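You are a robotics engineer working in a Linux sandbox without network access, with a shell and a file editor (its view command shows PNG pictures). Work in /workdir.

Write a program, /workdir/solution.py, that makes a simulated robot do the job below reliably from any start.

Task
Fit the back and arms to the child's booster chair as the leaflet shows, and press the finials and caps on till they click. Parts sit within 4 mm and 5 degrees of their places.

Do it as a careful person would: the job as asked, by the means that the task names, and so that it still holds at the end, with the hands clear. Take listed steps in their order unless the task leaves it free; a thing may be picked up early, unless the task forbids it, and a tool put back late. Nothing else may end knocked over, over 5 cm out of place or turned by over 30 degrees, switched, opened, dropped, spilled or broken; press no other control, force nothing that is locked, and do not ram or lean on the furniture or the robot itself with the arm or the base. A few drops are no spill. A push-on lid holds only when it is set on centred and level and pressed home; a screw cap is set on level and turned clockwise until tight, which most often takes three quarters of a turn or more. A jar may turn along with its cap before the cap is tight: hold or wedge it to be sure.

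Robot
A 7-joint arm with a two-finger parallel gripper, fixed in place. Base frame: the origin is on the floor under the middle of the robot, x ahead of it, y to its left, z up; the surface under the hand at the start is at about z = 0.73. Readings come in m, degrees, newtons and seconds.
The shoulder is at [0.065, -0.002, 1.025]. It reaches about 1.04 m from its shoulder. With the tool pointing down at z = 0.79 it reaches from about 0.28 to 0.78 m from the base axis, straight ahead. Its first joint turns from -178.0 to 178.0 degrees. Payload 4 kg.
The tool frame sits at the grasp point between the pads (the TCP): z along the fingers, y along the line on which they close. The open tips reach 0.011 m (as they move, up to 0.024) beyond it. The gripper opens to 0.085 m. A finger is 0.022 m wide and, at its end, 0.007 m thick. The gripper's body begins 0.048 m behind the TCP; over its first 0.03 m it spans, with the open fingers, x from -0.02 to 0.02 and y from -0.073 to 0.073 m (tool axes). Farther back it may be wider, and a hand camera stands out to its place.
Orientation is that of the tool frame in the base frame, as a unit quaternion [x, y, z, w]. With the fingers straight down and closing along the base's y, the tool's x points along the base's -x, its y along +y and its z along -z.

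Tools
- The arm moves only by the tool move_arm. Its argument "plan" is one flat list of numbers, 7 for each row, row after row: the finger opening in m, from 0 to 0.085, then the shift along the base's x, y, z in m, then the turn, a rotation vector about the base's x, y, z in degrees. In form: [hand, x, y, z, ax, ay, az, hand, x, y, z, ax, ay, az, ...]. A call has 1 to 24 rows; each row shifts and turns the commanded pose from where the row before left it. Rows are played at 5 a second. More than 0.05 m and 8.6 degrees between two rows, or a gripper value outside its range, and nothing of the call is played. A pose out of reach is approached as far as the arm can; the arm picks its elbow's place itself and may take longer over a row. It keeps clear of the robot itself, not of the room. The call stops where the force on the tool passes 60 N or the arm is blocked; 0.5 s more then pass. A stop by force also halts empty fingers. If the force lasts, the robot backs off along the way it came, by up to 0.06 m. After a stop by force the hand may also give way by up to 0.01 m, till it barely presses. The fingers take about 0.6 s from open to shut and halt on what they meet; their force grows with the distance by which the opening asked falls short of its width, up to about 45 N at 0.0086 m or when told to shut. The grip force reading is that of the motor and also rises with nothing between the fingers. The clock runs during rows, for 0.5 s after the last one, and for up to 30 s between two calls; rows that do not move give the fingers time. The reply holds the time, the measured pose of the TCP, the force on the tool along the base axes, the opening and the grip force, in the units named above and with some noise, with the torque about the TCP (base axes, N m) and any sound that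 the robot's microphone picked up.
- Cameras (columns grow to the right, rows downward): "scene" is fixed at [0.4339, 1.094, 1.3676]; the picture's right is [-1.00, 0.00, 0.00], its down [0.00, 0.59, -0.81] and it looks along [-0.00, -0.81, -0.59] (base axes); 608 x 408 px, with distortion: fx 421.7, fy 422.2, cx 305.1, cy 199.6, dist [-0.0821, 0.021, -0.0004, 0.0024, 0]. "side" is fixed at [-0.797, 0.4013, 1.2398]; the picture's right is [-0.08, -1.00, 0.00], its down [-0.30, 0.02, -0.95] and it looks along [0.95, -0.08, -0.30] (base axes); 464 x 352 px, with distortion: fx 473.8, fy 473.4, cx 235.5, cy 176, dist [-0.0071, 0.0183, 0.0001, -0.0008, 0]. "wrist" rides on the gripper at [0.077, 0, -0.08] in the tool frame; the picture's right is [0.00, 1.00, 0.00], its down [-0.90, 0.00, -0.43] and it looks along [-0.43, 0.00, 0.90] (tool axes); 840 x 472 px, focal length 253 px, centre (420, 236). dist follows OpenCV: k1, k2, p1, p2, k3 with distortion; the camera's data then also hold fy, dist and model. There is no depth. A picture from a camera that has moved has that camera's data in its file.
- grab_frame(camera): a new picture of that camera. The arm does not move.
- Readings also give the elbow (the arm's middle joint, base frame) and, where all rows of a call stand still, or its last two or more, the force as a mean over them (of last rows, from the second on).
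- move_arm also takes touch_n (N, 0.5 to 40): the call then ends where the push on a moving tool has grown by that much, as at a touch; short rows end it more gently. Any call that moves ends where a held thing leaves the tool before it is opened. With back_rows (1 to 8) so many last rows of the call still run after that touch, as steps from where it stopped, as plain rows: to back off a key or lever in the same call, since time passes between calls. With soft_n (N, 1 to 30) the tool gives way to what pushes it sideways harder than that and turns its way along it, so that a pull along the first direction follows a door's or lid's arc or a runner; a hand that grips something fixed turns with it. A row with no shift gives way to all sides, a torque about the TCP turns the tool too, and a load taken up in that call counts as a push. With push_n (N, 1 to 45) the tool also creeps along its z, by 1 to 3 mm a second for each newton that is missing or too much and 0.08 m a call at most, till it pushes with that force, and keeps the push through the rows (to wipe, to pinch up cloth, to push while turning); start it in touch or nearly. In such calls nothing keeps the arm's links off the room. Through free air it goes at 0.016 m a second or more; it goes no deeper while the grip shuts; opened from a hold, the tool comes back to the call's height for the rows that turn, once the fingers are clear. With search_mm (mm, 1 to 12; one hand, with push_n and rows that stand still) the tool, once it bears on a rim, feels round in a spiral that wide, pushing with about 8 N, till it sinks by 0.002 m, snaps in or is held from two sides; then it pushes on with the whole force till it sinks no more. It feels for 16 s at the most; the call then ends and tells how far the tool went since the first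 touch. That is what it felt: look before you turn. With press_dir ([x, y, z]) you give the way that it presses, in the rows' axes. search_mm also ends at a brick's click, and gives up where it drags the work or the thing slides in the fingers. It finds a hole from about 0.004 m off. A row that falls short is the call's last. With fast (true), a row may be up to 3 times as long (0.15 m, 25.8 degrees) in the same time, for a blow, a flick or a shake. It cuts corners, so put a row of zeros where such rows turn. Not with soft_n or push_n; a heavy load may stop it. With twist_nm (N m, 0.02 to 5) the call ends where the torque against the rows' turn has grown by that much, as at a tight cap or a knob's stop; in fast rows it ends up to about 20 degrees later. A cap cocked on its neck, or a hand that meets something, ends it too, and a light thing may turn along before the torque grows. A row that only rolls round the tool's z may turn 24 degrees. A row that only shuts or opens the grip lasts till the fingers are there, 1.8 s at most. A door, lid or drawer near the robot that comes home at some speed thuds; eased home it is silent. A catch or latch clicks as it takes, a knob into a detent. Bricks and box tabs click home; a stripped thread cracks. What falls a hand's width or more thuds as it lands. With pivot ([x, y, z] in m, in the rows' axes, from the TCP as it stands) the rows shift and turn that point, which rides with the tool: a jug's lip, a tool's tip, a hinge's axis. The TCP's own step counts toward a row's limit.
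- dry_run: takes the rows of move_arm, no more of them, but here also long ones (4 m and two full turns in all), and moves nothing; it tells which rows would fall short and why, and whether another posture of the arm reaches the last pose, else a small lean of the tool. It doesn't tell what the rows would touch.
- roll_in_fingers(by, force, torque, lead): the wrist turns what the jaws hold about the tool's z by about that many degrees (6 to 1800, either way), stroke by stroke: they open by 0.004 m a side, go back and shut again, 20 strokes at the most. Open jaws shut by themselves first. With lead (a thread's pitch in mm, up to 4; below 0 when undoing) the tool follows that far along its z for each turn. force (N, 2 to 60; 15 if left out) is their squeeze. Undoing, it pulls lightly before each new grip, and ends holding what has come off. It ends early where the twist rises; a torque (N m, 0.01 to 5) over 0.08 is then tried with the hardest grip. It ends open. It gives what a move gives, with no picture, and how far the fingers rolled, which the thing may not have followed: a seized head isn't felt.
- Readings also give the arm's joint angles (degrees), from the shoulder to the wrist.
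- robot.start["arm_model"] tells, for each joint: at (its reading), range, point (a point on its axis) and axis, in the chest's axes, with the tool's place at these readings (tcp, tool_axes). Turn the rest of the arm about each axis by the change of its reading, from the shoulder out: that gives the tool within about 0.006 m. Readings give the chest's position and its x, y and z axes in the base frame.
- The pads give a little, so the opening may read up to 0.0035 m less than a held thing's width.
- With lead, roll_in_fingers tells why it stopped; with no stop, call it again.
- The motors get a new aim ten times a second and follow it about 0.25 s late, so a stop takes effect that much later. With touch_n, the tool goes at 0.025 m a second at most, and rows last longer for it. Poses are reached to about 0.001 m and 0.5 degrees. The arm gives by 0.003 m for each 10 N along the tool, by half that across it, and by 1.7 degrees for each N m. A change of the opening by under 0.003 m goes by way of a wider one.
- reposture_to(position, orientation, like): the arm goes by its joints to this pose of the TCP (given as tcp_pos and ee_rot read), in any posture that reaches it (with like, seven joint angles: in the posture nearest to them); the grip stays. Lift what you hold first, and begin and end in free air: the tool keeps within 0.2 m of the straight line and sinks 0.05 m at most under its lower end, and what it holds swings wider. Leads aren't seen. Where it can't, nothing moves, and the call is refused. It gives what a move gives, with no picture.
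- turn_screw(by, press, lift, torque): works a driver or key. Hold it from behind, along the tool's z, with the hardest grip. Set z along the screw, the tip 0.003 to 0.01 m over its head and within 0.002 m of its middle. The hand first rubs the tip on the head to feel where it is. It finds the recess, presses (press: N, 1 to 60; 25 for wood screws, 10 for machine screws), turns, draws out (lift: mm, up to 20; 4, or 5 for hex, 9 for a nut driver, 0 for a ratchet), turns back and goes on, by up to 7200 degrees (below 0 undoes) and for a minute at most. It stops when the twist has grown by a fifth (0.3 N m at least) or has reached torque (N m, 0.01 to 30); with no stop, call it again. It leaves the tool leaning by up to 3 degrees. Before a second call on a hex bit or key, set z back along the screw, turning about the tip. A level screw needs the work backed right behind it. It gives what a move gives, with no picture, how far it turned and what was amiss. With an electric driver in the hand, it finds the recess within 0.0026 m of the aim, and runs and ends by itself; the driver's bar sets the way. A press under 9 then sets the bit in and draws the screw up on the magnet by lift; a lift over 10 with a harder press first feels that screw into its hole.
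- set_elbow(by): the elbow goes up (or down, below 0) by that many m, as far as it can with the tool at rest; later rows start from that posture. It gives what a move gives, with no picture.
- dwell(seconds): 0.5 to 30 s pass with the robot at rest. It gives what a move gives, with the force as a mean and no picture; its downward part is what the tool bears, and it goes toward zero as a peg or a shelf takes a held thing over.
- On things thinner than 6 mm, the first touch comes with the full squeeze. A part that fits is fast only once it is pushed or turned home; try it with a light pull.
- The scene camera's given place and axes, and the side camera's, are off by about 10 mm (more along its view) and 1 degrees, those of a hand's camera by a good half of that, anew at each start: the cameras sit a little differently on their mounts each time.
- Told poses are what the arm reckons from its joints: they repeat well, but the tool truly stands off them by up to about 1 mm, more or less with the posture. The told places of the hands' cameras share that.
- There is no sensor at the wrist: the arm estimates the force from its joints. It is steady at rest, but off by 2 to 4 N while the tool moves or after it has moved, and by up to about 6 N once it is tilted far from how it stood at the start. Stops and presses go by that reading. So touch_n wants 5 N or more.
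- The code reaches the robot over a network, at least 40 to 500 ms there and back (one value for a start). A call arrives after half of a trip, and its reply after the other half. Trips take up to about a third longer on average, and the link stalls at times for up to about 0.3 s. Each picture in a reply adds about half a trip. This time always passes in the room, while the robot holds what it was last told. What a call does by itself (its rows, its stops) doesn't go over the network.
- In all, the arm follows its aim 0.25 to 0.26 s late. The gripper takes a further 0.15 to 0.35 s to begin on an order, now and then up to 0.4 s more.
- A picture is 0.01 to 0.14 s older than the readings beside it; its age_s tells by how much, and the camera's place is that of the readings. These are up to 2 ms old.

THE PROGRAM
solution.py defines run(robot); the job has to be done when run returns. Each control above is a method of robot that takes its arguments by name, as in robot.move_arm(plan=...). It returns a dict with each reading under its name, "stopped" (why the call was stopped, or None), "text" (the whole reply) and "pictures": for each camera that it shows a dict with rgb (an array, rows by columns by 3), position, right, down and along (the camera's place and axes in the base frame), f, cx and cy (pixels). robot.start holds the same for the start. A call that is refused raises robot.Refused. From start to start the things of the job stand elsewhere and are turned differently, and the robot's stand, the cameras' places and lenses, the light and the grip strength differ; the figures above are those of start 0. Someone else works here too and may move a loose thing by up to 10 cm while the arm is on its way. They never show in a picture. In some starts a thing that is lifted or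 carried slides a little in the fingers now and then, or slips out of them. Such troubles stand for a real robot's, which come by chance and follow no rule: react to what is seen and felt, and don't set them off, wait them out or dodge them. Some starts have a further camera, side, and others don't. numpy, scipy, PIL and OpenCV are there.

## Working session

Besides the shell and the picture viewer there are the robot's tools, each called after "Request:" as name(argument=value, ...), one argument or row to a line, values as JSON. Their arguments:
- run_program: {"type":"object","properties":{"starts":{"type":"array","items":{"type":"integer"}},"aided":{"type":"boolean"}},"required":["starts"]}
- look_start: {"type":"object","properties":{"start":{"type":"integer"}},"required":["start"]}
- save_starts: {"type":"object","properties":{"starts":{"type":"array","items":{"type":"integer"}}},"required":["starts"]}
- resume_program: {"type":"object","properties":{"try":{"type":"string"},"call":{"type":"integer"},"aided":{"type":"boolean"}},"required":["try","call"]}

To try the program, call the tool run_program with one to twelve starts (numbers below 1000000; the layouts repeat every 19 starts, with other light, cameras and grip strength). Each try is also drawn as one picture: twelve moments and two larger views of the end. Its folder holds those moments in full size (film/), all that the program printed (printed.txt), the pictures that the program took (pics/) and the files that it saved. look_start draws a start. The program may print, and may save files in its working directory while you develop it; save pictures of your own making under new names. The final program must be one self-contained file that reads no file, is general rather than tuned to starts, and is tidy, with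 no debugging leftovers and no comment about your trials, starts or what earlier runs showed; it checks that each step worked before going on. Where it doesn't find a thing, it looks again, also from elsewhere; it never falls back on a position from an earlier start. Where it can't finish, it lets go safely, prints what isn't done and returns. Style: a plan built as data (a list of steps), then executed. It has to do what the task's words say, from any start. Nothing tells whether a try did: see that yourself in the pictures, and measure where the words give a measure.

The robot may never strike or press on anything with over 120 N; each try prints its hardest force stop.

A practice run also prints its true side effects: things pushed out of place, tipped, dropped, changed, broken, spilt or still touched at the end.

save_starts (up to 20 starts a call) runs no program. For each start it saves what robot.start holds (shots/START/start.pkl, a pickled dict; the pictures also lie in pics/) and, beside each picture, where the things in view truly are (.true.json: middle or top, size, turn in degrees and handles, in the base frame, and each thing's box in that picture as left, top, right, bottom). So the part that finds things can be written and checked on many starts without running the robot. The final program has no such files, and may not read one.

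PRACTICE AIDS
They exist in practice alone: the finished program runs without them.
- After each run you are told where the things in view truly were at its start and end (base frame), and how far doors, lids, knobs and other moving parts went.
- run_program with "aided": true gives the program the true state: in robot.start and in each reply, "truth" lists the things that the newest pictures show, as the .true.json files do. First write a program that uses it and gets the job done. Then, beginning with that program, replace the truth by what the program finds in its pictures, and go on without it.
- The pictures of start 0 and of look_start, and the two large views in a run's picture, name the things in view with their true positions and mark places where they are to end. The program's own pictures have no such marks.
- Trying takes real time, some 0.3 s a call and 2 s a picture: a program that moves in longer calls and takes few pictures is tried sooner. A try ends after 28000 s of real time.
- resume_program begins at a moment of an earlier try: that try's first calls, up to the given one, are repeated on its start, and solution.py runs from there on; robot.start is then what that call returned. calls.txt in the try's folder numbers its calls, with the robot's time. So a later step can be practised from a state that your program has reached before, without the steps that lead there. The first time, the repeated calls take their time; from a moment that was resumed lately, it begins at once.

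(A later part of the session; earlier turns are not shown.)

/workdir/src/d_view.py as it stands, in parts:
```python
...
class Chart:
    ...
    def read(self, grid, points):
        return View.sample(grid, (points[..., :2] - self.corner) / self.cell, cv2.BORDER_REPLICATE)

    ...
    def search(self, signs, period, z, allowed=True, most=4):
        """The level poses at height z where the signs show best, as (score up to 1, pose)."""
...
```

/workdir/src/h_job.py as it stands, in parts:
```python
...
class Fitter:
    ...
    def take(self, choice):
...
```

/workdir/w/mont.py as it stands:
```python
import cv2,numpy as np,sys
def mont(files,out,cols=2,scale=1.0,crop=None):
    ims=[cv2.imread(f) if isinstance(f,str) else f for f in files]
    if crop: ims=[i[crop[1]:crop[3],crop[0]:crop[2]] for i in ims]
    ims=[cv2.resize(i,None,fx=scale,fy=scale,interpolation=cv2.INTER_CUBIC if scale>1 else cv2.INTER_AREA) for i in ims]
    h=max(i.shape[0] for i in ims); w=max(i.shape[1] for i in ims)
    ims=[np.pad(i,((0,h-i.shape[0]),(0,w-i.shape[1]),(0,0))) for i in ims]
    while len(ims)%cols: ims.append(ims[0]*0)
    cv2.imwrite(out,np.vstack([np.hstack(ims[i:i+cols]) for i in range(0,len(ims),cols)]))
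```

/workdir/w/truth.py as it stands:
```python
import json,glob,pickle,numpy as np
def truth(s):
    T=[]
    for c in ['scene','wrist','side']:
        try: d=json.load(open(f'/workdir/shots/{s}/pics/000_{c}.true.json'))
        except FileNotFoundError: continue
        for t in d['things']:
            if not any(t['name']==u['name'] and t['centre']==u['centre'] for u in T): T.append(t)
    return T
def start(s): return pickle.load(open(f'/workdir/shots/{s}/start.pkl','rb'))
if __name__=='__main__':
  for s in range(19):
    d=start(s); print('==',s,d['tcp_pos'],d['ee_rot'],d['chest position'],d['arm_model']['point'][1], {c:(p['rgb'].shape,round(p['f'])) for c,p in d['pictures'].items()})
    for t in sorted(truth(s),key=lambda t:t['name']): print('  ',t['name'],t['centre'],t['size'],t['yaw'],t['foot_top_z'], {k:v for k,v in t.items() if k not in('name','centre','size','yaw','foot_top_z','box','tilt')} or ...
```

```bash
cd /workdir; cat > w/lying.py <<'EOF'
import glob,re,numpy as np
rows=[];norm=[]
for f in sorted(glob.glob('/workdir/runs/0[2-9]*/dev.txt')):
    L=open(f).read().splitlines(); take=None; first=False
    for i,l in enumerate(L):
        m=re.search(r'== take \(state (\d+)\) cost (\S+) (back post|arm post|spindle) (\S+) (\S+)',l)
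        if m: take=m; pitch=None
        elif '== take' in l: take=None
        if '== lower' in l: first=True; st=l
        m=re.search(r'held (back post|arm post|spindle) sup (\S+) ends (\S+) n (\d+).*lean (\S+)',l)
        if m and first and take:
            first=False
            t=re.search(r'true-held (\[.*\]) tilt (\S+)',L[i+1]) if i+1<len(L) else None
            p=re.findall(r'\] \[([-\d ]+)\] F',' '.join(L[i-5:i]))
            r=(f.split('/')[3],take[1],m[1],'grip',take[4],'host',take[5],'pose',p[-1] if p else '', 'sup',m[2],'n',m[4],'lean',m[5],'true',t and t[1],t and t[2])
            (rows if take[5]=='None' else norm).append(r)
for r in rows: print(*r)
for k in ('back post','arm post','spindle'):
    s=[float(r[10]) for r in norm if r[2]==k]; print(k,len(s),np.percentile(s,[0,2,10,50,90]))
EOF
python3 w/lying.py
```

```text
026_start12 14 back post grip 0 host None pose 41  3 10  0 sup 0.76 n 95 lean 0.5 true [ 0.4  1.6 -0.7] 0
026_start12 21 back post grip 0 host None pose 32 -4 10  0 sup 0.69 n 91 lean 0.8 true [-1.3  1.2 -0.1] 1
026_start12 28 arm post grip 0 host None pose 55  4  0  0 sup 0.78 n 60 lean 0.5 true [-1.2  0.3 -0. ] 0
026_start12 35 arm post grip 0 host None pose 53  6  0  0 sup 0.76 n 54 lean 0.7 true [-2.6  0.9 -0.8] 1
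026_start12 56 spindle grip 0 host None pose 38  7  0  0 sup 0.79 n 75 lean 0.3 true [-1.2 -0.1 -0. ] 0
026_start12 63 spindle grip 0 host None pose 39  5  0  0 sup 0.76 n 85 lean 0.9 true [-0.9  1.3 -0.1] 1
026_start12 70 spindle grip 0 host None pose 36 -7  0  0 sup 0.85 n 84 lean 0.7 true [ 0.8  0.6 -8.2] 1
026_start12 77 spindle grip 0 host None pose 40  4 21  0 sup 0.68 n 29 lean 0.7 true [-0.1  1.5  0.4] 1
026_start12 84 spindle grip 0 host None pose 35 -6  0  0 sup 0.73 n 86 lean 0.4 true [-1.   0.9  0. ] 0
026_start2 4 back post grip 0 host None pose 67 -7 10  0 sup 0.80 n 94 lean 0.5 true [-2.1  0.2 -0.4] 1
026_start2 11 back post grip 0 host None pose 48 -3  0  0 sup 0.75 n 137 lean 1.1 true [ 0.1  1.7 -0. ] 1
026_start2 18 arm post grip 0 host None pose 72  2 -1  0 sup 0.83 n 58 lean 0.9 true [-1.9  0.3 -0.9] 0
026_start2 25 arm post grip 0 host None pose 49 -4  0  0 sup 0.98 n 61 lean 1.7 true [-1.7  0.9 -0.3] 1
026_start2 46 spindle grip 0 host None pose 58  3  0  0 sup 0.64 n 79 lean 0.6 true [-2.  -0.1 -0.2] 0
026_start2 53 spindle grip 0 host None pose 61 45  0  1 sup 0.74 n 78 lean 0.4 true [-2.   0.9  0.5] 0
026_start2 60 spindle grip 0 host None pose 55 51  0  0 sup 0.84 n 80 lean 0.2 true [-3.3  0.2  0.4] 0
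026_start2 67 spindle grip 0 host None pose 63 57 20  0 sup 0.81 n 27 lean 0.1 true [-1.   0.3  0.3] 0
026_start2 79 spindle grip 0 host None pose 51 54  0  0 sup 0.86 n 83 lean 0.6 true [-3.3  0.4  2.7] 1
026_start42 19 back post grip 0 host None pose 60  0  0  0 sup 0.84 n 135 lean 0.5 true [-0.3  0.7  0.1] 0
026_start42 26 back post grip 0 host None pose 39  7 10  0 sup 0.87 n 102 lean 0.4 true [-1.5  1.4  1.2] 0
026_start42 33 arm post grip 0 host None pose 65 -5  0  0 sup 0.85 n 61 lean 1.5 true [-0.8 -0.2  0.1] 1
026_start42 40 arm post grip 0 host None pose 36 -6  1  0 sup 0.84 n 59 lean 0.6 true [-1.5  0.8  0.5] 0
026_start42 61 spindle grip 0 host None pose 49 -4  0  0 sup 0.85 n 79 lean 0.9 true [  0.3   0.7 -15.5] 1
026_start42 68 spindle grip 0 host None pose 53 52  1  0 sup 0.84 n 84 lean 0.7 true [ 1.1  0.4 -4.2] 1
026_start42 75 spindle grip 0 host None pose 46 59  1  0 sup 0.81 n 82 lean 0.6 true [-1.1  0.7  0. ] 1
026_start42 82 spindle grip 0 host None pose  57 -71   0   0 sup 0.93 n 88 lean 0.9 true [-1.2  0.  -0.4] 1
026_start42 89 spindle grip 0 host None pose 42 63  1  0 sup 0.93 n 83 lean 1.3 true [-1.8  0.6 -0.5] 1
026_start9 4 back post grip 0 host None pose 58  4  0  0 sup 0.77 n 129 lean 0.4 true [ 0.1 -0.1 -0.3] 1
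026_start9 11 back post grip 0 host None pose 38 -6  0  0 sup 0.72 n 117 lean 2.7 true [ 1.2  0.3 -1.2] 1
026_start9 18 arm post grip 0 host None pose 61  0  0  0 sup 0.96 n 56 lean 1.2 true [-0.1  0.2 -0.4] 1
026_start9 25 arm post grip 0 host None pose 36 -4  1  0 sup 0.93 n 59 lean 1.1 true [-0.4 -0.4  0. ] 1
026_start9 46 spindle grip 0 host None pose 48 -1  0  0 sup 0.91 n 85 lean 0.5 true [-0.4 -0.1 -0.3] 0
026_start9 53 spindle grip 0 host None pose 51 55  0  0 sup 0.81 n 83 lean 0.2 true [ 0.1  1.  -3. ] 0
026_start9 60 spindle grip 0 host None pose  45 -58   0   0 sup 0.76 n 81 lean 1.7 true [0.9 0.8 3.7] 0
026_start9 67 spindle grip 0 host None pose  55 -68   0   0 sup 0.95 n 85 lean 1.0 true [-1.3 -0.5  0.1] 1
026_start9 74 spindle grip 0 host None pose 41 65  0  0 sup 0.93 n 87 lean 0.9 true [-1.2  0.2 -0.1] 1
027_start100 20 back post grip 0 host None pose 48 -8 20  0 sup 0.76 n 85 lean 0.5 true None None
027_start100 27 back post grip 0 host None pose 44 -4 20  0 sup 0.80 n 69 lean 0.3 true None None
027_start100 34 arm post grip 0 host None pose 61 -5  1  0 sup 0.82 n 62 lean 1.0 true None None
027_start100 41 arm post grip 0 host None pose 63  7  0  1 sup 0.88 n 65 lean 1.1 true None None
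027_start100 62 spindle grip 0 host None pose 46 -6 -1  0 sup 0.86 n 87 lean 0.2 true None None
027_start100 69 spindle grip 0 host None pose 47 -7  0  0 sup 0.82 n 86 lean 0.5 true None None
027_start100 76 spindle grip 0 host None pose  46 -20   0   1 sup 0.91 n 88 lean 1.1 true None None
027_start100 83 spindle grip 0 host None pose 48 -7 20  0 sup 0.97 n 36 lean 0.5 true None None
027_start100 90 spindle grip 0 host None pose  45 -19 -10   0 sup 0.96 n 109 lean 0.5 true None None
027_start101 14 back post grip 0 host None pose 43  1 11  0 sup 0.75 n 100 lean 0.9 true None None
027_start101 21 back post grip 0 host None pose 43  1  9  0 sup 0.62 n 110 lean 0.6 true None None
027_start101 28 arm post grip 0 host None pose 56  3 -1  0 sup 0.68 n 64 lean 0.6 true None None
027_start101 35 arm post grip 0 host None pose 62 -3  1  0 sup 0.93 n 65 lean 1.1 true None None
027_start101 60 spindle grip 0 host None pose 43  0 -1  0 sup 0.93 n 90 lean 0.2 true None None
027_start101 67 spindle grip 0 host None pose  43 -14   0   0 sup 0.70 n 91 lean 0.5 true None None
027_start101 74 spindle grip 0 host None pose  43 -29   0   0 sup 0.86 n 91 lean 0.5 true None None
027_start101 81 spindle grip 0 host None pose  43 -14  20   0 sup 0.95 n 40 lean 1.2 true None None
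027_start101 88 spindle grip 0 host None pose  43 -29   0   1 sup 0.85 n 91 lean 0.3 true None None
027_start102 14 back post grip 0 host None pose 18 -4 10  0 sup 0.78 n 105 lean 0.3 true None None
027_start102 21 back post grip 0 host None pose -1  0 20  0 sup 0.64 n 79 lean 0.3 true None None
027_start102 28 arm post grip 0 host None pose 23  6  0  0 sup 0.86 n 61 lean 0.6 true None None
027_start102 35 arm post grip 0 host None pose -1  0  0  0 sup 0.96 n 64 lean 0.6 true None None
027_start102 56 spindle grip 0 host None pose 9 5 0 0 sup 0.79 n 90 lean 0.5 true None None
027_start102 63 spindle grip 0 host None pose 12 47  1  0 sup 0.81 n 88 lean 0.5 true None None
027_start102 70 spindle grip 0 host None pose  5 54  0  0 sup 0.95 n 87 lean 0.3 true None None
027_start102 77 spindle grip 0 host None pose 14 60 20  0 sup 0.97 n 36 lean 0.4 true None None
027_start102 84 spindle grip 0 host None pose   3 -79  20   0 sup 0.95 n 41 lean 0.8 true None None
027_start103 4 back post grip 0 host None pose 63 -3 10  0 sup 0.74 n 119 lean 0.4 true None None
027_start103 11 back post grip 0 host None pose 43  1 10  0 sup 0.80 n 118 lean 0.8 true None None
027_start103 18 arm post grip 0 host None pose 68  7  0  0 sup 0.77 n 65 lean 1.3 true None None
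027_start103 25 arm post grip 0 host None pose 43  2  0  0 sup 0.93 n 69 lean 1.3 true None None
027_start103 46 spindle grip 0 host None pose 53  6  0  0 sup 0.71 n 97 lean 0.7 true None None
027_start103 53 spindle grip 0 host None pose 57 48  0  0 sup 0.80 n 100 lean 0.9 true None None
027_start103 60 spindle grip 0 host None pose 50 55  0  0 sup 0.93 n 98 lean 0.9 true None None
027_start103 67 spindle grip 0 host None pose  59 -75   0   0 sup 0.91 n 93 lean 0.8 true None None
027_start103 74 spindle grip 0 host None pose 47 58  0  0 sup 0.84 n 99 lean 0.5 true None None
027_start105 8 back post grip 0 host None pose 61  1 10  0 sup 0.87 n 101 lean 0.2 true None None
027_start105 15 back post grip 0 host None pose 43  5 10  1 sup 0.85 n 106 lean 0.4 true None None
027_start105 22 arm post grip 0 host None pose 65 -3  0  0 sup 0.86 n 63 lean 1.1 true None None
027_start105 29 arm post grip 0 host None pose 41  6  0  0 sup 0.97 n 65 lean 1.3 true None None
027_start105 54 spindle grip 0 host None pose 52 -4  0  0 sup 0.68 n 90 lean 0.9 true None None
027_start105 61 spindle grip 0 host None pose  55 -53  10   0 sup 0.79 n 73 lean 0.3 true None None
027_start105 68 spindle grip 0 host None pose 49 59 -1  0 sup 0.87 n 91 lean 0.3 true None None
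027_start105 75 spindle grip 0 host None pose 58 64 20  0 sup 0.81 n 34 lean 0.4 true None None
027_start105 82 spindle grip 0 host None pose 46 62  0  0 sup 0.83 n 88 lean 0.9 true None None
027_start106 12 back post grip 0 host None pose 71  3  0  0 sup 0.76 n 137 lean 0.6 true None None
027_start106 19 back post grip 0 host None pose 50 -5  1  0 sup 0.78 n 140 lean 0.2 true None None
027_start106 26 arm post grip 0 host None pose 79 -5  0  0 sup 0.75 n 63 lean 0.7 true None None
027_start106 33 arm post grip 0 host None pose 52 -7  0  0 sup 0.91 n 64 lean 1.1 true None None
027_start106 54 spindle grip 0 host None pose 61 -1  0  0 sup 0.69 n 85 lean 0.8 true None None
027_start106 61 spindle grip 0 host None pose 65 40  0  1 sup 0.80 n 87 lean 1.0 true None None
027_start106 68 spindle grip 0 host None pose 58 47  0  0 sup 0.94 n 89 lean 1.1 true None None
027_start106 75 spindle grip 0 host None pose  68 -83   0   0 sup 0.92 n 83 lean 1.1 true None None
027_start106 82 spindle grip 0 host None pose 54 51  0  0 sup 0.90 n 86 lean 0.6 true None None
027_start108 16 back post grip 0 host None pose 54 -7  0  0 sup 0.72 n 139 lean 0.2 true None None
027_start108 23 back post grip 0 host None pose 52 -4  1  0 sup 0.84 n 134 lean 0.6 true None None
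027_start108 30 arm post grip 0 host None pose 34 -2  0  0 sup 0.96 n 62 lean 0.7 true None None
027_start108 37 arm post grip 0 host None pose 39 -6  0  0 sup 0.71 n 66 lean 1.1 true None None
027_start108 58 spindle grip 0 host None pose 53 -5  0  0 sup 0.96 n 83 lean 0.7 true None None
027_start108 65 spindle grip 0 host None pose 53 24  0  0 sup 0.89 n 87 lean 0.7 true None None
027_start108 72 spindle grip 0 host None pose 52 10 -1  0 sup 0.88 n 82 lean 0.6 true None None
027_start108 79 spindle grip 0 host None pose 54 24  1  0 sup 0.97 n 80 lean 0.9 true None None
027_start108 86 spindle grip 0 host None pose 52 10 20  0 sup 0.91 n 32 lean 0.9 true None None
027_start109 7 back post grip 0 host None pose 59  2 10  0 sup 0.84 n 116 lean 0.5 true None None
027_start109 14 back post grip 0 host None pose 39  7 10  1 sup 0.81 n 109 lean 0.4 true None None
027_start109 21 arm post grip 0 host None pose 63 -2  0  0 sup 0.84 n 67 lean 0.7 true None None
027_start109 28 arm post grip 0 host None pose 37 -6  0  0 sup 0.81 n 63 lean 1.3 true None None
027_start109 49 spindle grip 0 host None pose 49 -4  1  0 sup 0.78 n 90 lean 1.1 true None None
027_start109 56 spindle grip 0 host None pose 53 53  0  0 sup 0.69 n 94 lean 0.3 true None None
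027_start109 63 spindle grip 0 host None pose 46 60  0  0 sup 0.85 n 89 lean 0.2 true None None
027_start109 70 spindle grip 0 host None pose  56 -70   0   1 sup 0.96 n 94 lean 0.2 true None None
027_start109 77 spindle grip 0 host None pose 43 63  0  0 sup 0.84 n 92 lean 0.6 true None None
027_start110 10 back post grip 0 host None pose 45 -5 10  0 sup 0.83 n 95 lean 0.7 true None None
027_start110 17 back post grip 0 host None pose 48  7 10  0 sup 0.83 n 100 lean 1.5 true None None
027_start110 24 arm post grip 0 host None pose 58 -3 10  0 sup 1.00 n 35 lean 0.5 true None None
027_start110 31 arm post grip 0 host None pose 66  5  0  0 sup 0.95 n 60 lean 1.2 true None None
027_start110 52 spindle grip 0 host None pose 47 -7  0  0 sup 0.93 n 80 lean 0.6 true None None
027_start110 59 spindle grip 0 host None pose 46  9  0  0 sup 0.83 n 87 lean 1.0 true None None
027_start110 66 spindle grip 0 host None pose 47 23  0  0 sup 0.97 n 80 lean 0.7 true None None
027_start110 73 spindle grip 0 host None pose  46 -21  19   1 sup 0.95 n 27 lean 0.3 true None None
027_start110 80 spindle grip 0 host None pose 48 22  0  1 sup 0.95 n 85 lean 0.5 true None None
027_start111 13 back post grip 0 host None pose 49 -6 10  0 sup 0.73 n 103 lean 0.2 true None None
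027_start111 20 back post grip 0 host None pose 30 -3 10  1 sup 0.87 n 97 lean 1.1 true None None
027_start111 27 arm post grip 0 host None pose 51  6  0  0 sup 0.89 n 61 lean 1.6 true None None
027_start111 34 arm post grip 0 host None pose 27  1  0  0 sup 0.90 n 61 lean 1.2 true None None
027_start111 55 spindle grip 0 host None pose 40  3  1  0 sup 0.67 n 80 lean 0.3 true None None
027_start111 62 spindle grip 0 host None pose 43 60 -1  0 sup 0.76 n 86 lean 0.6 true None None
027_start111 69 spindle grip 0 host None pose  37 -54   0   0 sup 0.83 n 88 lean 0.4 true None None
027_start111 76 spindle grip 0 host None pose  46 -63   0   0 sup 0.92 n 88 lean 0.8 true None None
027_start111 83 spindle grip 0 host None pose 34 69  0  0 sup 0.84 n 81 lean 0.9 true None None
027_start112 14 back post grip 0 host None pose  0 -5 11  0 sup 0.82 n 110 lean 0.8 true None None
027_start112 21 back post grip 0 host None pose -5 -1 10  0 sup 0.78 n 119 lean 0.3 true None None
027_start112 28 arm post grip 0 host None pose 13 -3  1  0 sup 0.72 n 62 lean 0.5 true None None
027_start112 35 arm post grip 0 host None pose 15 -5  0  0 sup 0.94 n 61 lean 1.2 true None None
027_start112 56 spindle grip 0 host None pose -2 -4  0  0 sup 0.90 n 81 lean 0.4 true None None
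027_start112 63 spindle grip 0 host None pose -1 -4  1  0 sup 0.73 n 81 lean 0.5 true None None
027_start112 70 spindle grip 0 host None pose  -3 -17   0   0 sup 0.85 n 85 lean 0.5 true None None
027_start112 77 spindle grip 0 host None pose -1 -5 21  0 sup 0.95 n 39 lean 0.7 true None None
027_start112 84 spindle grip 0 host None pose  -4 -17   0   0 sup 0.91 n 92 lean 0.9 true None None
027_start113 6 back post grip 0 host None pose 65 -4 10  0 sup 0.74 n 97 lean 0.5 true None None
027_start113 13 back post grip 0 host None pose 47  0  0  0 sup 0.76 n 128 lean 0.4 true None None
027_start113 20 arm post grip 0 host None pose 71  6  0  0 sup 0.87 n 59 lean 1.0 true None None
027_start113 27 arm post grip 0 host None pose 47  0  0  0 sup 0.82 n 64 lean 2.8 true None None
027_start113 52 spindle grip 0 host None pose 56  5  0  0 sup 0.64 n 79 lean 0.5 true None None
027_start113 59 spindle grip 0 host None pose 60 47  0  0 sup 0.71 n 82 lean 0.6 true None None
027_start113 66 spindle grip 0 host None pose 53 53  0  0 sup 0.75 n 88 lean 0.8 true None None
027_start113 73 spindle grip 0 host None pose 62 60 20  0 sup 0.88 n 34 lean 0.5 true None None
< truncated lines 144-909 >
...0 host None pose 49 43 10  0 sup 0.91 n 66 lean 0.3 true [-1.2 -0.4 -0.2] 0
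043_start200 77 spindle grip 0 host None pose 58 64 20  0 sup 0.81 n 42 lean 1.3 true [ 1.5  0.9 -0. ] 0
043_start200 84 spindle grip 0 host None pose 46 61  0  0 sup 0.88 n 91 lean 0.9 true [-1.   0.3 -0.1] 1
043_start203 24 back post grip 0 host None pose 54 -7 20  0 sup 0.78 n 77 lean 0.1 true [-0.2 -0.1  0. ] 0
043_start203 31 back post grip 0 host None pose 52 -5 20  0 sup 0.83 n 82 lean 0.4 true [ 0.6 -0.1 -1.7] 0
043_start203 38 arm post grip 0 host None pose 34 -2  0  0 sup 0.95 n 65 lean 0.7 true [-0.3  0.2  0.3] 0
043_start203 45 arm post grip 0 host None pose 39 -6  0  0 sup 0.70 n 60 lean 0.9 true [-0.8  0.1 -0.7] 1
043_start203 66 spindle grip 0 host None pose 53 -6  0  0 sup 0.96 n 89 lean 0.4 true [-0.5  0.1  0.5] 1
043_start203 73 spindle grip 0 host None pose 53 24  0  0 sup 0.88 n 89 lean 0.4 true [-1.2 -0.4  1.4] 0
043_start203 80 spindle grip 0 host None pose 52 10  0  0 sup 0.62 n 94 lean 0.7 true [-2.4  1.3 -1.1] 1
043_start203 87 spindle grip 0 host None pose 54 23  0  0 sup 0.98 n 91 lean 0.8 true [-1.3 -0.1  0.6] 1
043_start203 94 spindle grip 0 host None pose 52 10 20  0 sup 0.93 n 42 lean 1.3 true [ 1.6  0.8 -0.1] 0
043_start205 19 back post grip 0 host None pose 46 24 10  0 sup 0.75 n 112 lean 0.3 true [-0.3  0.7  0.2] 0
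043_start205 26 back post grip 0 host None pose 49  7 20  0 sup 0.97 n 88 lean 0.5 true [ 1.8  0.1 -2.6] 1
043_start205 33 arm post grip 0 host None pose 59 -3 10  0 sup 0.95 n 52 lean 1.3 true [-0.8 -0.2 -0.1] 1
043_start205 40 arm post grip 0 host None pose 67  4  0  0 sup 0.92 n 63 lean 0.9 true [-1.4 -0.1  0.7] 0
043_start205 61 spindle grip 0 host None pose 48 -6  0  0 sup 0.85 n 90 lean 0.1 true [ 0.   0.3 -0.3] 0
043_start205 68 spindle grip 0 host None pose 47  9  0  0 sup 0.72 n 93 lean 0.9 true [-0.8  0.6 -0.1] 1
043_start205 75 spindle grip 0 host None pose 48 24  0  0 sup 0.93 n 89 lean 1.1 true [-1.   0.4 -0. ] 1
043_start205 82 spindle grip 0 host None pose  47 -21  21   1 sup 0.79 n 37 lean 0.6 true [0.5 0.5 0.9] 0
043_start205 89 spindle grip 0 host None pose 48 23  0  1 sup 0.88 n 91 lean 0.2 true [-1.1  0.   0.2] 0
043_start207 14 back post grip 0 host None pose  0 -5 20  0 sup 0.86 n 90 lean 0.3 true [-0.8 -0.3 -0.2] 0
043_start207 21 back post grip 0 host None pose -5 -1 20  0 sup 0.76 n 81 lean 0.1 true [-1.2 -0.5  0.5] 0
043_start207 28 arm post grip 0 host None pose 13 -4 -1  0 sup 0.64 n 73 lean 0.7 true [-0.4 -1.4  0.3] 1
043_start207 35 arm post grip 0 host None pose 15 -5  0  0 sup 0.92 n 73 lean 1.6 true [-0.8 -0.7 -0.3] 1
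043_start207 56 spindle grip 0 host None pose -2 -4  1  0 sup 0.79 n 96 lean 1.4 true [-1.4 -0.2  0.3] 1
043_start207 63 spindle grip 0 host None pose -1 -4  0  0 sup 0.86 n 94 lean 1.0 true [-1.1 -0.3  0.2] 1
043_start207 70 spindle grip 0 host None pose  -3 -18   0   0 sup 0.81 n 92 lean 0.2 true [-1.1  0.   0.2] 0
043_start207 77 spindle grip 0 host None pose -1 -5 21  0 sup 0.72 n 51 lean 0.8 true [-0.6 -0.9 -0.5] 1
043_start207 84 spindle grip 0 host None pose  -4 -17   0   0 sup 0.85 n 96 lean 0.2 true [-1.5 -0.8 -0.2] 0
043_start210 4 back post grip 0 host None pose 45 -1 20  0 sup 0.82 n 68 lean 0.1 true [ 1.3  0.4 -0.1] 0
043_start210 11 back post grip 0 host None pose 45 -1 19  0 sup 0.85 n 69 lean 0.6 true [-0.2  0.6  0.2] 1
043_start210 18 arm post grip 0 host None pose 58  1 10  0 sup 0.97 n 37 lean 0.8 true [-1.5  0.3 -0.4] 0
043_start210 25 arm post grip 0 host None pose 63 -4  0  0 sup 0.89 n 61 lean 1.2 true [-0.6  0.7 -0. ] 1
043_start210 56 spindle grip 0 host None pose 45 -1  0  1 sup 0.99 n 82 lean 0.5 true [-1.1  0.5 -0.7] 0
043_start210 63 spindle grip 0 host None pose 45 14  0  0 sup 0.96 n 81 lean 0.4 true [-0.6  0.2 -0.5] 0
043_start210 70 spindle grip 0 host None pose 45 29  0  0 sup 0.88 n 81 lean 0.5 true [-0.7  0.   0.1] 0
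043_start210 77 spindle grip 0 host None pose  45 -16  20   0 sup 0.81 n 27 lean 0.7 true [ 0.2  0.8 -0. ] 1
043_start210 84 spindle grip 0 host None pose 45 29  0  0 sup 0.95 n 82 lean 0.7 true [-1.2  0.5  0.3] 1
043_start212 14 back post grip 0 host None pose 54  5 20  0 sup 0.79 n 97 lean 0.8 true [ 0.9 -1.2  0.1] 1
043_start212 21 back post grip 0 host None pose 35 -5 20  0 sup 0.76 n 96 lean 0.8 true [ 2.2  0.4 -2.3] 1
043_start212 28 arm post grip 0 host None pose 56  3  0  0 sup 0.86 n 67 lean 1.1 true [-1.5 -0.3 -0.8] 1
043_start212 35 arm post grip 0 host None pose 32 -2  0  0 sup 0.86 n 63 lean 1.2 true [-1.2 -0.2 -0.8] 0
043_start212 56 spindle grip 0 host None pose 44  0  0  0 sup 0.52 n 88 lean 0.5 true [-1.9 -0.7  1.6] 1
043_start212 63 spindle grip 0 host None pose 47 57 -1  0 sup 0.75 n 92 lean 0.6 true [-0.1 -0.4 -1. ] 0
043_start212 70 spindle grip 0 host None pose  41 -57   0   0 sup 0.80 n 92 lean 0.7 true [-1.5  0.3  0.8] 1
043_start212 77 spindle grip 0 host None pose  50 -66   0   0 sup 0.96 n 95 lean 1.7 true [-4.9  0.6  0.7] 1
043_start212 84 spindle grip 0 host None pose 38 67  1  0 sup 0.84 n 95 lean 1.1 true [-1.1 -0.2  0. ] 1
044_start213 4 back post grip 0 host None pose 58  2 20  0 sup 0.68 n 87 lean 0.4 true [-0.9 -0.6  2.8] 0
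044_start213 11 back post grip 0 host None pose 39  6 20  0 sup 0.94 n 86 lean 0.8 true [ 3.5  0.7 -2.6] 1
044_start213 24 arm post grip 0 host None pose  64  71 -60   0 sup 0.31 n 120 lean 1.4 true [-12.2  -1.4  14.7] 21
044_start213 30 arm post grip 0 host None pose  64 100 -87   0 sup 0.23 n 108 lean 0.2 true [-33.5  -2.   44.5] 68
044_start214 20 back post grip 0 host None pose 48 -7 20  0 sup 0.87 n 74 lean 0.1 true [0.1 0.3 0. ] 0
044_start214 27 back post grip 0 host None pose 44 -3 21  0 sup 0.92 n 68 lean 0.2 true [-0.7  1.1  0.3] 0
044_start214 34 arm post grip 0 host None pose 61 -4  0  0 sup 0.75 n 65 lean 0.9 true [-1.8 -0.1 -0.1] 1
044_start214 41 arm post grip 0 host None pose 63 -7 -1  0 sup 0.89 n 67 lean 0.5 true [-1.  -0.3 -0.1] 0
044_start214 62 spindle grip 0 host None pose 46 -5  0  0 sup 0.80 n 80 lean 0.4 true [-1.4  0.2  0.4] 0
044_start214 69 spindle grip 0 host None pose 47 -5  0  0 sup 0.75 n 78 lean 1.1 true [-1.   0.4  0.8] 1
044_start214 76 spindle grip 0 host None pose  46 -19   0   0 sup 0.78 n 75 lean 0.6 true [-1.3  0.2  0.5] 0
044_start214 83 spindle grip 0 host None pose 48 -6 20  0 sup 0.83 n 35 lean 0.7 true [0.3 0.7 0. ] 0
044_start214 90 spindle grip 0 host None pose  45 -19 -10   0 sup 0.88 n 104 lean 0.6 true [-1.1  0.6 -0. ] 0
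044_start215 19 back post grip 0 host None pose 44  0 20  0 sup 0.75 n 71 lean 0.8 true [0.8 0.  0.9] 1
044_start215 26 back post grip 0 host None pose 44  0 20  0 sup 0.64 n 81 lean 0.7 true [-0.2 -0.2 -0.3] 0
044_start215 33 arm post grip 0 host None pose 57  2  0  0 sup 0.70 n 55 lean 0.1 true [-0.5  0.4 -0.5] 1
044_start215 40 arm post grip 0 host None pose 63 -3  0  0 sup 0.90 n 61 lean 0.6 true [-0.  -0.4  0. ] 0
044_start215 75 spindle grip 0 host None pose 44  1  0  0 sup 0.98 n 83 lean 0.6 true [-0.6 -0.2  0. ] 0
044_start215 82 spindle grip 0 host None pose  44 -14   0   0 sup 0.90 n 81 lean 0.3 true [-0.9  0.  -0.5] 0
044_start215 89 spindle grip 0 host None pose  44 -30   0   0 sup 0.88 n 82 lean 1.0 true [-1.   0.1 -0.4] 1
044_start215 96 spindle grip 0 host None pose  44 -15  20   0 sup 0.71 n 38 lean 0.6 true [ 0.1  0.2 -0.7] 0
044_start215 103 spindle grip 0 host None pose  44 -30   0   0 sup 0.95 n 84 lean 0.6 true [-0.8  0.1 -0.4] 1
044_start216 18 back post grip 0 host None pose 18 -4 20  0 sup 0.81 n 73 lean 0.7 true [-0.3 -0.3 -0.3] 1
044_start216 25 back post grip 0 host None pose  0  0 20  0 sup 0.68 n 75 lean 0.0 true [-1.  1.  0.] 0
044_start216 32 arm post grip 0 host None pose 23  6 -1  0 sup 0.70 n 57 lean 0.2 true [-0.7  0.8 -0.8] 0
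044_start216 39 arm post grip 0 host None pose  0 -1  0  0 sup 0.89 n 62 lean 1.0 true [-0.7  0.5 -0.5] 1
044_start216 60 spindle grip 0 host None pose 9 5 0 0 sup 0.65 n 84 lean 0.8 true [-1.8  0.5 -0.1] 1
044_start216 67 spindle grip 0 host None pose  13 -58  10   0 sup 0.84 n 57 lean 0.7 true [-1.7  1.3  0.3] 1
044_start216 74 spindle grip 0 host None pose  6 53  0  0 sup 0.94 n 87 lean 0.8 true [-1.4  0.3  0.3] 1
044_start216 81 spindle grip 0 host None pose 15 59 20  0 sup 0.97 n 39 lean 0.9 true [-0.8 -0.5 -0.7] 1
044_start216 88 spindle grip 0 host None pose   3 -79  20   0 sup 0.97 n 37 lean 2.1 true [-2.3 -0.5 -0.4] 1
044_start217 4 back post grip 0 host None pose 62 -3 20  0 sup 0.78 n 69 lean 0.6 true [ 0.6 -1.4  1.4] 1
044_start217 11 back post grip 0 host None pose 43  2 20  0 sup 0.83 n 76 lean 0.3 true [0.6 0.4 0.4] 1
044_start217 18 arm post grip 0 host None pose 67  7  0  0 sup 0.83 n 61 lean 0.7 true [-1.3  1.2 -0.6] 1
044_start217 25 arm post grip 0 host None pose 43  2  0  0 sup 0.88 n 64 lean 1.3 true [-0.6  1.2 -0.7] 1
044_start217 46 spindle grip 0 host None pose 53  7  0  0 sup 0.69 n 84 lean 0.7 true [-1.  -0.3 -0.5] 1
044_start217 53 spindle grip 0 host None pose 56 48  0  0 sup 0.72 n 84 lean 0.5 true [-1.2  0.9  0.1] 1
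044_start217 60 spindle grip 0 host None pose 50 55  0  0 sup 0.93 n 83 lean 0.8 true [-1.4  0.   0. ] 1
044_start217 67 spindle grip 0 host None pose  59 -75   0   0 sup 0.89 n 87 lean 0.7 true [-1.8 -1.  -0.2] 1
044_start217 74 spindle grip 0 host None pose 47 58  0  0 sup 0.83 n 84 lean 0.2 true [-1.8  0.5  1.6] 0
044_start218 4 back post grip 0 host None pose 58  4 20  0 sup 0.76 n 87 lean 0.4 true [ 1.5 -0.3  0.1] 0
044_start218 11 back post grip 0 host None pose 38 -7 20  0 sup 0.88 n 92 lean 0.4 true [ 4.5  0.9 -2.8] 0
044_start218 18 arm post grip 0 host None pose 61  1  0  0 sup 0.80 n 72 lean 1.5 true [-1.1  0.5 -1. ] 1
044_start218 25 arm post grip 0 host None pose 35 -4  0  0 sup 0.79 n 63 lean 1.2 true [-0.6  0.6 -0.6] 1
044_start218 58 spindle grip 0 host None pose 48 -1  0  0 sup 0.67 n 99 lean 1.1 true [-1.8 -0.2  0.3] 1
044_start218 65 spindle grip 0 host None pose 51 55  0  0 sup 0.75 n 94 lean 0.7 true [-0.1  0.5 -0.5] 1
044_start218 72 spindle grip 0 host None pose  45 -58   1   0 sup 0.70 n 99 lean 0.8 true [-1.  -0.3  0.5] 1
044_start218 79 spindle grip 0 host None pose  55 -68   0   0 sup 0.90 n 99 lean 0.4 true [-2.5  0.1  0.2] 1
044_start218 86 spindle grip 0 host None pose 42 65  0  0 sup 0.78 n 95 lean 1.3 true [-0.6  0.9 -0.2] 1
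044_start219 8 back post grip 0 host None pose 61  1 20  0 sup 0.72 n 76 lean 0.3 true [ 1.8 -0.2 -1.3] 0
044_start219 15 back post grip 0 host None pose 43  5 21  0 sup 0.86 n 72 lean 0.1 true [ 0.9 -0.2  0.3] 0
044_start219 22 arm post grip 0 host None pose 65 -2  0  0 sup 0.92 n 64 lean 1.1 true [-0.8 -0.1  0.2] 1
044_start219 29 arm post grip 0 host None pose 41  6  0  0 sup 0.92 n 65 lean 1.1 true [-0.6 -0.3 -0.7] 1
044_start219 59 spindle grip 0 host None pose 52 -5  9  0 sup 0.70 n 64 lean 0.1 true [-1.6 -0.7 -0.3] 0
044_start219 66 spindle grip 0 host None pose  55 -53  10   0 sup 0.85 n 66 lean 0.5 true [-1.5 -0.2  0.1] 0
044_start219 73 spindle grip 0 host None pose 49 43 10  0 sup 0.89 n 68 lean 0.5 true [-1.1 -0.6 -0.6] 0
044_start219 80 spindle grip 0 host None pose 58 64 21  0 sup 0.99 n 37 lean 0.9 true [-0.1  0.4  0.7] 1
044_start219 87 spindle grip 0 host None pose 46 61  0  0 sup 0.84 n 89 lean 1.0 true [-0.9  0.3 -0.2] 1
044_start220 4 back post grip 0 host None pose 69  6 20  0 sup 0.63 n 59 lean 0.6 true [ 0.7  0.5 -0.3] 1
044_start220 11 back post grip 0 host None pose 49 -4 20  0 sup 0.59 n 72 lean 0.3 true [0.7 0.3 1.1] 0
044_start220 18 arm post grip 0 host None pose 75  0  0  0 sup 0.71 n 63 lean 0.7 true [-0.7  0.2 -0.6] 1
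044_start220 25 arm post grip 0 host None pose 51 -6  0  0 sup 0.92 n 62 lean 0.9 true [-0.8  0.  -0.3] 1
044_start220 46 spindle grip 0 host None pose 60  0  0  0 sup 0.67 n 82 lean 0.7 true [-1.9 -0.8 -0.5] 1
044_start220 53 spindle grip 0 host None pose 63 42  0  0 sup 0.77 n 81 lean 0.9 true [-1.7  0.5 -0.5] 1
044_start220 60 spindle grip 0 host None pose 56 49  0  0 sup 0.94 n 88 lean 1.7 true [-3.6 -0.1 -0.3] 1
044_start220 67 spindle grip 0 host None pose  66 -81   0   0 sup 0.89 n 85 lean 0.3 true [-3.3  0.2  0.1] 1
044_start220 74 spindle grip 0 host None pose 53 52  0  1 sup 0.81 n 89 lean 3.1 true [-2.3 -0.2 -0.3] 1
044_start221 14 back post grip 0 host None pose 41  3 20  0 sup 0.87 n 68 lean 0.4 true [-0.1 -1.6  0. ] 0
044_start221 21 back post grip 0 host None pose 33 -4 20  0 sup 0.71 n 66 lean 0.5 true [-0.4  0.2 -0.6] 0
044_start221 28 arm post grip 0 host None pose 55  4  0  0 sup 0.68 n 55 lean 1.5 true [-1.3 -0.5 -0.5] 1
044_start221 35 arm post grip 0 host None pose 53  7  1  0 sup 0.73 n 61 lean 0.6 true [-1.3 -0.5 -0.5] 0
044_start221 56 spindle grip 0 host None pose 38  6  1  0 sup 0.78 n 81 lean 1.3 true [-2.1  0.8  0.3] 1
044_start221 63 spindle grip 0 host None pose 39  5  0  0 sup 0.77 n 75 lean 0.8 true [-1.1  0.3 -0.2] 1
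044_start221 70 spindle grip 0 host None pose 36 -7  0  1 sup 0.74 n 78 lean 0.7 true [-1.6 -0.2 -0.1] 1
044_start221 77 spindle grip 0 host None pose 40  4 20  0 sup 0.89 n 32 lean 0.4 true [-0.8 -0.3 -0.6] 0
044_start221 84 spindle grip 0 host None pose 35 -5  0  0 sup 0.84 n 78 lean 0.8 true [-1.7 -0.4  0.3] 1
044_start222 14 back post grip 0 host None pose 54  8 20  0 sup 0.88 n 82 lean 0.3 true [-1.5 -0.3  0.4] 1
044_start222 21 back post grip 0 host None pose 52 -5 20  0 sup 0.63 n 82 lean 0.2 true [-0.3 -1.1 -0.1] 0
044_start222 28 arm post grip 0 host None pose 34 -2  0  0 sup 0.97 n 69 lean 0.6 true [-0.9 -0.2 -0.1] 1
044_start222 35 arm post grip 0 host None pose 38 -6  0  0 sup 0.81 n 65 lean 0.3 true [-0.4  0.  -0.2] 0
044_start222 56 spindle grip 0 host None pose 53 -6  0  0 sup 0.96 n 82 lean 0.3 true [-2.  -0.3  0.4] 0
044_start222 63 spindle grip 0 host None pose 53 23  0  0 sup 0.88 n 90 lean 0.7 true [-1.8 -0.5  0.6] 1
044_start222 70 spindle grip 0 host None pose 52 10  1  0 sup 0.76 n 92 lean 1.1 true [-1.4 -0.2 -0.5] 1
044_start222 77 spindle grip 0 host None pose 54 23 -1  0 sup 0.98 n 87 lean 0.6 true [-1.5 -0.3 -0.8] 1
044_start222 84 spindle grip 0 host None pose 52  9 20  0 sup 0.97 n 38 lean 0.2 true [-2.6 -0.3 -0.5] 0Traceback (most recent call last):
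  File "/workdir/w/lying.py", line 19, in <module>
    s=[float(r[10]) for r in norm if r[2]==k]; print(k,len(s),np.percentile(s,[0,2,10,50,90]))
                                                              ~~~~~~~~~~~~~^^^^^^^^^^^^^^^^^^
    return _quantile_unchecked(
        a, q, axis, out, overwrite_input, method, keepdims, weights)
    return _ureduce(a,
                    func=_quantile_ureduce_func,
    ...<5 lines>...
                    overwrite_input=overwrite_input,
                    method=method)
    r = func(a, **kwargs)
    result = _quantile(arr,
                       quantiles=q,
    ...<2 lines>...
                       out=out,
                       weights=wgt)
    slices_having_nans = np.isnan(arr[-1, ...])
                                  ~~~^^^^^^^^^
IndexError: index -1 is out of bounds for axis 0 with size 0
```

```bash
cd /workdir; cat w/lib.py; cat w/pv.py; cat w/held_t.py | head -40; for s in 214 221; do grep -B14 -A3 "!!  take" runs/044_start$s/dev.txt | cut -c1-170; grep "find_fallen" runs/044_start$s/dev.txt; done
```

```text
import sys,glob,pickle,json,os,time
sys.path.insert(0,'/workdir/w')
from mont import mont
from truth import truth,start
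SRC=sorted(glob.glob(os.environ.get('SRC','/workdir/src')+'/*.py'))
import numpy as np; np.set_printoptions(suppress=True,linewidth=170)
for _f in SRC: exec(compile(open(_f).read(),_f,'exec'))
def mkview(l,mount=np.zeros(6)):
    v=View(l['pic'],mount,Pose(l['p'],l['R']).carry(hand_balls(l['gap']))); v.rgb=l['pic']['rgb']; v.name=l['name']; v.gap=l['gap']; return v
def load(f): return pickle.load(open(f,'rb'))
def survey(s,mount=np.zeros(6)):
    D=load(sorted(glob.glob(f'/workdir/runs/0[01][08]_start{s}/log.pkl'))[-1])
    return {l['name']:mkview(l,mount) for l in D['log']},D['start']
SV=[12,13,7,8,9,11,14,15,16,2,5,17]
def tr(s,n): return [t for t in truth(s%19) if n in t['name']]
def draw(view,items,k=3,pad=20,box=None,size=None,mask=True):
    """items: (kind,pose)"""
    E=[]
    for kind,pose in items:
        P,n,t=kind.edges(pose.local(view.pose.p)); E.append(view.pixels(pose(P)))
    E=np.vstack(E); H,W=view.rgb.shape[:2]
    if box is None:
        I=E[(E[:,0]>0)&(E[:,0]<W)&(E[:,1]>0)&(E[:,1]<H)]
        if not len(I): I=np.array([[0,0],[W,H]])
        box=(max(int(I[:,0].min()-pad),0),max(int(I[:,1].min()-pad),0),min(int(I[:,0].max()+pad),W),min(int(I[:,1].max()+pad),H))
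    if size: k=min(size[0]/(box[2]-box[0]),size[1]/(box[3]-box[1]))
    im=view.rgb[box[1]:box[3],box[0]:box[2],::-1].copy()
    if mask: im[view.free[box[1]:box[3],box[0]:box[2]]<0.5,0]|=64
    im=cv2.resize(im,None,fx=k,fy=k,interpolation=cv2.INTER_CUBIC)
    for p in (E-box[:2]+0.5)*k-0.5:
        if abs(p).max()<1e4: cv2.circle(im,(int(p[0]*16),int(p[1]*16)),14,(0,255,0),-1,cv2.LINE_AA,4)
    return im
def planes(w, c):
    if w.shape[1] == 3: return w
    if w.min() > 0.99: return np.zeros((0, 3))
    y, x = np.nonzero(abs(w) < 0.1); k = np.linalg.lstsq(np.column_stack([-(x * 0.004 + c[0]), -(y * 0.004 + c[1]), np.ones(len(x))]), w[y, x], rcond=None)[0]
    return k[None]
def world_of(s):
    d=load('/workdir/w/worlds.pkl')[s]; K=Kinematics.__new__(Kinematics); K.__dict__.update(d['K']); W=World(); kinds={k.name:k for k in globals().values() if isinstance(k,Kind)}
    for n,p,R,h in d['things']:
        t=Thing(kinds[n],Pose(p,R),W.rack if h else None); W.things.append(t)
        if n=='seat': W.seat=t
        if n=='rack': W.rack=t
    G=W.ground=Ground.__new__(Ground); G.walls,G.edge,G.clutter,c,G.beyond=d['ground']; G.walls=K.walls=planes(G.walls,c); G.shoulder=K.shoulder; G.chart=Chart([],c+0.7,0.7,0.004)
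    return W,K
KINDS={k.name:k for k in list(globals().values()) if isinstance(k,Kind)}
class FakeArm(Arm):
    pose=gap=None
    def __init__(s): pass
def dev(run):
    f=glob.glob(f'/workdir/runs/{run}/dev.pkl'); assert len(f)==1,f
    return dict(load(f[0]),bin=f[0][:-3]+'bin')
def devworld(D,d):
    W=World(); W.mount=d['mount']; A=FakeArm(); A.pose=Pose(*d['tool']); A.gap=d['gap']; W.arm=A
    W.things=[Thing(KINDS[n],Pose(p,R)) for n,p,R,h,x in d['things']]
    for t,(n,p,R,h,x) in zip(W.things,d['things']): t.host=None if h is None else A if h=='arm' else W.things[h]; t.__dict__.update(x)
    W.seat=next(iter(W.all(SEAT)),None); W.rack=next(iter(W.all(RACK)),None); W.held=next(iter(W.guests(A)),None)
    if D['ground']:
        G=W.ground=Ground.__new__(Ground); G.walls,G.edge,G.clutter,c=D['ground'][:4]; G.shoulder=d['kin']['shoulder']; G.beyond=D['ground'][4] if len(D['ground'])>4 else G.walls; G.walls=planes(G.walls,c); G.chart=Chart([],c+0.7,0.7,0.004)
    W.tidy=False; A.held_by=W.held and W.held.kind.grips[d.get('grip') or 0]
    W.kin=Kinematics.__new__(Kinematics); W.kin.__dict__.update(d['kin']); W.kin.walls=W.ground.walls if W.ground else np.zeros((0,3))
    return W
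def devview(D,i,mount=None):
    P=D['pics'][i]; pic=dict(P['cam'],rgb=cv2.imdecode(np.fromfile(D['bin'],np.uint8,P['png'][1],offset=P['png'][0]) if isinstance(P['png'],tuple) else P['png'],1)); W=devworld(D,P['state'])
    if P['tool'][0] is not None: W.arm.pose=Pose(P['tool'][0],Rotation.from_quat(P['tool'][1]).as_matrix())
    v=View(pic,W.mount if mount is None else mount,W.arm.pose.carry(hand_balls(W.arm.gap))) if P['camera']=='wrist' else View(pic)
    v.rgb=pic['rgb']; return v,W
from lib import *
run,i=sys.argv[1],[int(a) for a in sys.argv[2].split(',')]
D=dev(run); ims=[]
for j in i:
    v,W=devview(D,j)
    names=sys.argv[3].split(',') if len(sys.argv)>3 else None
    items=[(t.kind,t.pose) for t in W.things if names is None or t.kind.name in names]
    ims.append(draw(v,items,size=(1200,700) if len(i)==1 else (700,450),box=None if names else (0,0,840,472)))
H=max(m.shape[0] for m in ims); Wd=max(m.shape[1] for m in ims)
ims=[cv2.copyMakeBorder(m,0,H-m.shape[0],0,Wd-m.shape[1],0) for m in ims]
if len(ims)>1:
    if len(ims)%2: ims.append(0*ims[0])
    im=np.vstack([np.hstack(ims[k:k+2]) for k in range(0,len(ims),2)])
else: im=ims[0]
cv2.imwrite('a.png',im)
from lib import *
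import copy
def Sh(z,r,t):
    s=Shoulder(z,r); s.tint=t; return s
def kinds(ver):
    if ver==0: return {k.name:Kind(k.name,k.solids) for k in (BACK_POST,ARM_POST,SPINDLE)}
    return {'back post':Kind('back post',BACK_POST.solids,[Sh(75,11.0,DARK),Sh(75,7.6,LIGHT)]),
            'arm post':Kind('arm post',ARM_POST.solids,[Sh(75,11.0,DARK),Sh(75,5,LIGHT)]),'spindle':SPINDLE}
cases=[]
for f in sorted(glob.glob('/workdir/runs/01[567]*/dev.pkl')):
    D=load(f); last=None
    for i,P in enumerate(D['pics']):
        h=[j for j,t in enumerate(P['state']['things']) if t[3]=='arm']
        if h and h[0]!=last and P['state']['things'][h[0]][0]!='armrest': cases.append((f.split('/')[-2][2:],P['truth'],*devview(D,i)))
        last=h[0] if h else None
HY=[(0,0),(0,3),(0,-3),(0,7),(0,-7),(5,0),(9,0),(13,0),(18,0)]
for name,T,v,W in cases:
    h=W.held; pads=W.arm.pose.nudged([0,0,0.014,0,0,0]); out=f'{name:10s} {h.kind.name:9s}'
    seat=W.fit(W.seat,[v],SETTLED,0.005).pose
    if T:
        off=seat.p-np.array([t for t in T if 'seat' in t['name']][0]['centre']); off[2]=0
        t=min(T,key=lambda t:apart(np.array(t['centre']),h.pose.p))
        out+=' true %5.1f %5.1f %4.0f'%tuple((np.array(t['centre'])+off-h.pose([0,0,h.kind.solids[0].z[[0,-1]].mean()]))@pads.R*1000)+f" t{t['tilt']}"
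    for ver,sh in ((0,0),(1,0),(1,0.15)):
        k=kinds(ver)[h.kind.name]; vv=v; hid=W.hiders(h)
        R=[]
        for s,p in HY:
            g=h.pose.turned(turn(pads.R[:,1]*p),pads.p).raised(-s*MM)
            fit=Fit(k,g,[vv],IN_FINGERS*[1,1,5 if s else 1,1,1,1],0.004,hid,0.778,frame=pads,shade=sh)
            R.append((fit.support+fit.ends,(fit.pose([0,0,-.018])-h.pose([0,0,-.018]))@pads.R*1000))
        b=max(R[1:],key=lambda r:r[0]-10*(norm(r[1]-R[0][1])<2))
        out+=f' | {R[0][0]:.2f} {R[0][1][0]:4.1f} {R[0][1][1]:4.1f}: {b[0]:.2f} {b[1][0]:3.0f} {b[1][2]:2.0f}'
    print(out)
[305 485.2] PIC 98 wrist
[305 485.2]     fit chair 1 sup 0.54 ends 0.49 n 949 [ 0.3  0.3 -0.8 -0.2  0.  -0. ] lean 0.2
[305 485.2]     fit chair 1 sup 0.55 ends 0.49 n 951 [-0.   0.  -0.8 -0.2 -0.   0. ] lean 0.2
[305 485.2]     fit spindle 1 sup 0.86 ends 0.84 n 108 [-0.   1.  -0.2 -1.  -0.2  0. ] lean 1.0
[305 485.2] == fit (state 96) crest rail 
[305 485.2] == take (state 97) cost 1.7 crest rail 0 None
[306 488.7]   move 10  [0.7055 0.8211] [31  5 10  0] F [-0.7, 1.9, -1.1] T [-0.32, -0.15, 0.06] gap 34.8 elb -19
[307 488.7] PIC 99 wrist
[307 488.7]     fit crest rail 1 sup 0.92 ends 0.88 n 154 [ 0.3  0.8  0.   0.   0.  -0.1] lean 0.0
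[308 489.7]   move 1  [0.705  0.8193] [31  5 10  0] F [-1.0, 2.4, -0.7] T [-0.25, -0.02, 0.08] gap 34.8 elb -19
[309 492.4]   move 11 {'touch_n': 9.0} [0.7047 0.766 ] [31  5 10  0] F [-2.2, 0.0, -2.6] T [0.09, -0.37, 0.11] gap 34.8 elb -18
[310 492.4] PIC 100 wrist
[310 492.4]     fit crest rail 1 sup 0.89 ends 0.00 n 87 [0.  0.1 0.  0.  0.  0. ] lean 0.0
[310 492.4]     fit crest rail 1 sup 0.91 ends 0.28 n 89 [-2.5  0.1  0.   0.   0.  -0. ] lean 0.0
[310 492.4] !!  take the crest rail has moved along its length
[310 492.4] !!  fit the crest rail has moved along its length
[310 492.4] == recover (state 98)
[311 493.4]   move 1  [0.7048 0.7668] [31  5 10  0] F [-2.3, 0.9, -2.6] T [-0.09, -0.36, 0.09] gap 34.8 elb -19
[329 519.1]     find_fallen crest rail [0.685 0.383 0.746] lean 1 None TRUE e1 t0
[297 534.9] PIC 101 wrist
[297 534.9]     fit chair 1 sup 0.57 ends 0.62 n 1011 [ 0.4 -0.2 -0.8 -0.1 -0.2  0. ] lean 0.2
[297 534.9]     fit chair 1 sup 0.57 ends 0.62 n 1006 [-0.   0.  -0.8 -0.1 -0.2 -0. ] lean 0.2
[297 534.9]     fit spindle 1 sup 0.86 ends 0.76 n 84 [ 0.7 -0.6 -0.1  0.5  0.9  0. ] lean 1.0
[297 534.9] == fit (state 90) crest rail 
[297 534.9] == take (state 91) cost 1.8 crest rail 0 None
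[298 539.5]   move 9  [0.6524 0.8223] [21 18 10  0] F [1.1, -0.6, 0.0] T [0.01, 0.42, 0.08] gap 35.2 elb -18
[299 539.5] PIC 102 wrist
[299 539.5]     fit crest rail 1 sup 0.86 ends 0.88 n 176 [-1.2  0.1  0.   0.   0.   0. ] lean 0.0
[300 541.6]   move 1  [0.6535 0.8181] [21 18 10  0] F [1.2, -0.5, 0.8] T [0.03, 0.38, 0.07] gap 35.2 elb -17
[301 544.6]   move 11 {'touch_n': 9.0} [0.6531 0.7657] [21 18 10  0] F [1.0, -1.2, 1.7] T [0.14, 0.3, 0.19] gap 35.2 elb -18
[302 544.6] PIC 103 wrist
[302 544.6]     fit crest rail 1 sup 0.91 ends 0.00 n 92 [-0.   0.4  0.   0.   0.  -0. ] lean 0.0
[302 544.6]     fit crest rail 1 sup 0.93 ends 0.30 n 92 [ 1.1  0.4  0.   0.   0.  -0. ] lean 0.0
[302 544.6] !!  take the crest rail has moved along its length
[302 544.6] !!  fit the crest rail has moved along its length
[302 544.6] == recover (state 92)
[303 546.0]   move 1  [0.6532 0.7662] [21 18 10  0] F [1.0, -1.4, 1.2] T [0.16, 0.33, 0.16] gap 35.2 elb -18
[323 579.0]     find_fallen crest rail [0.691 0.252 0.746] lean 1 None TRUE e2 t0
```

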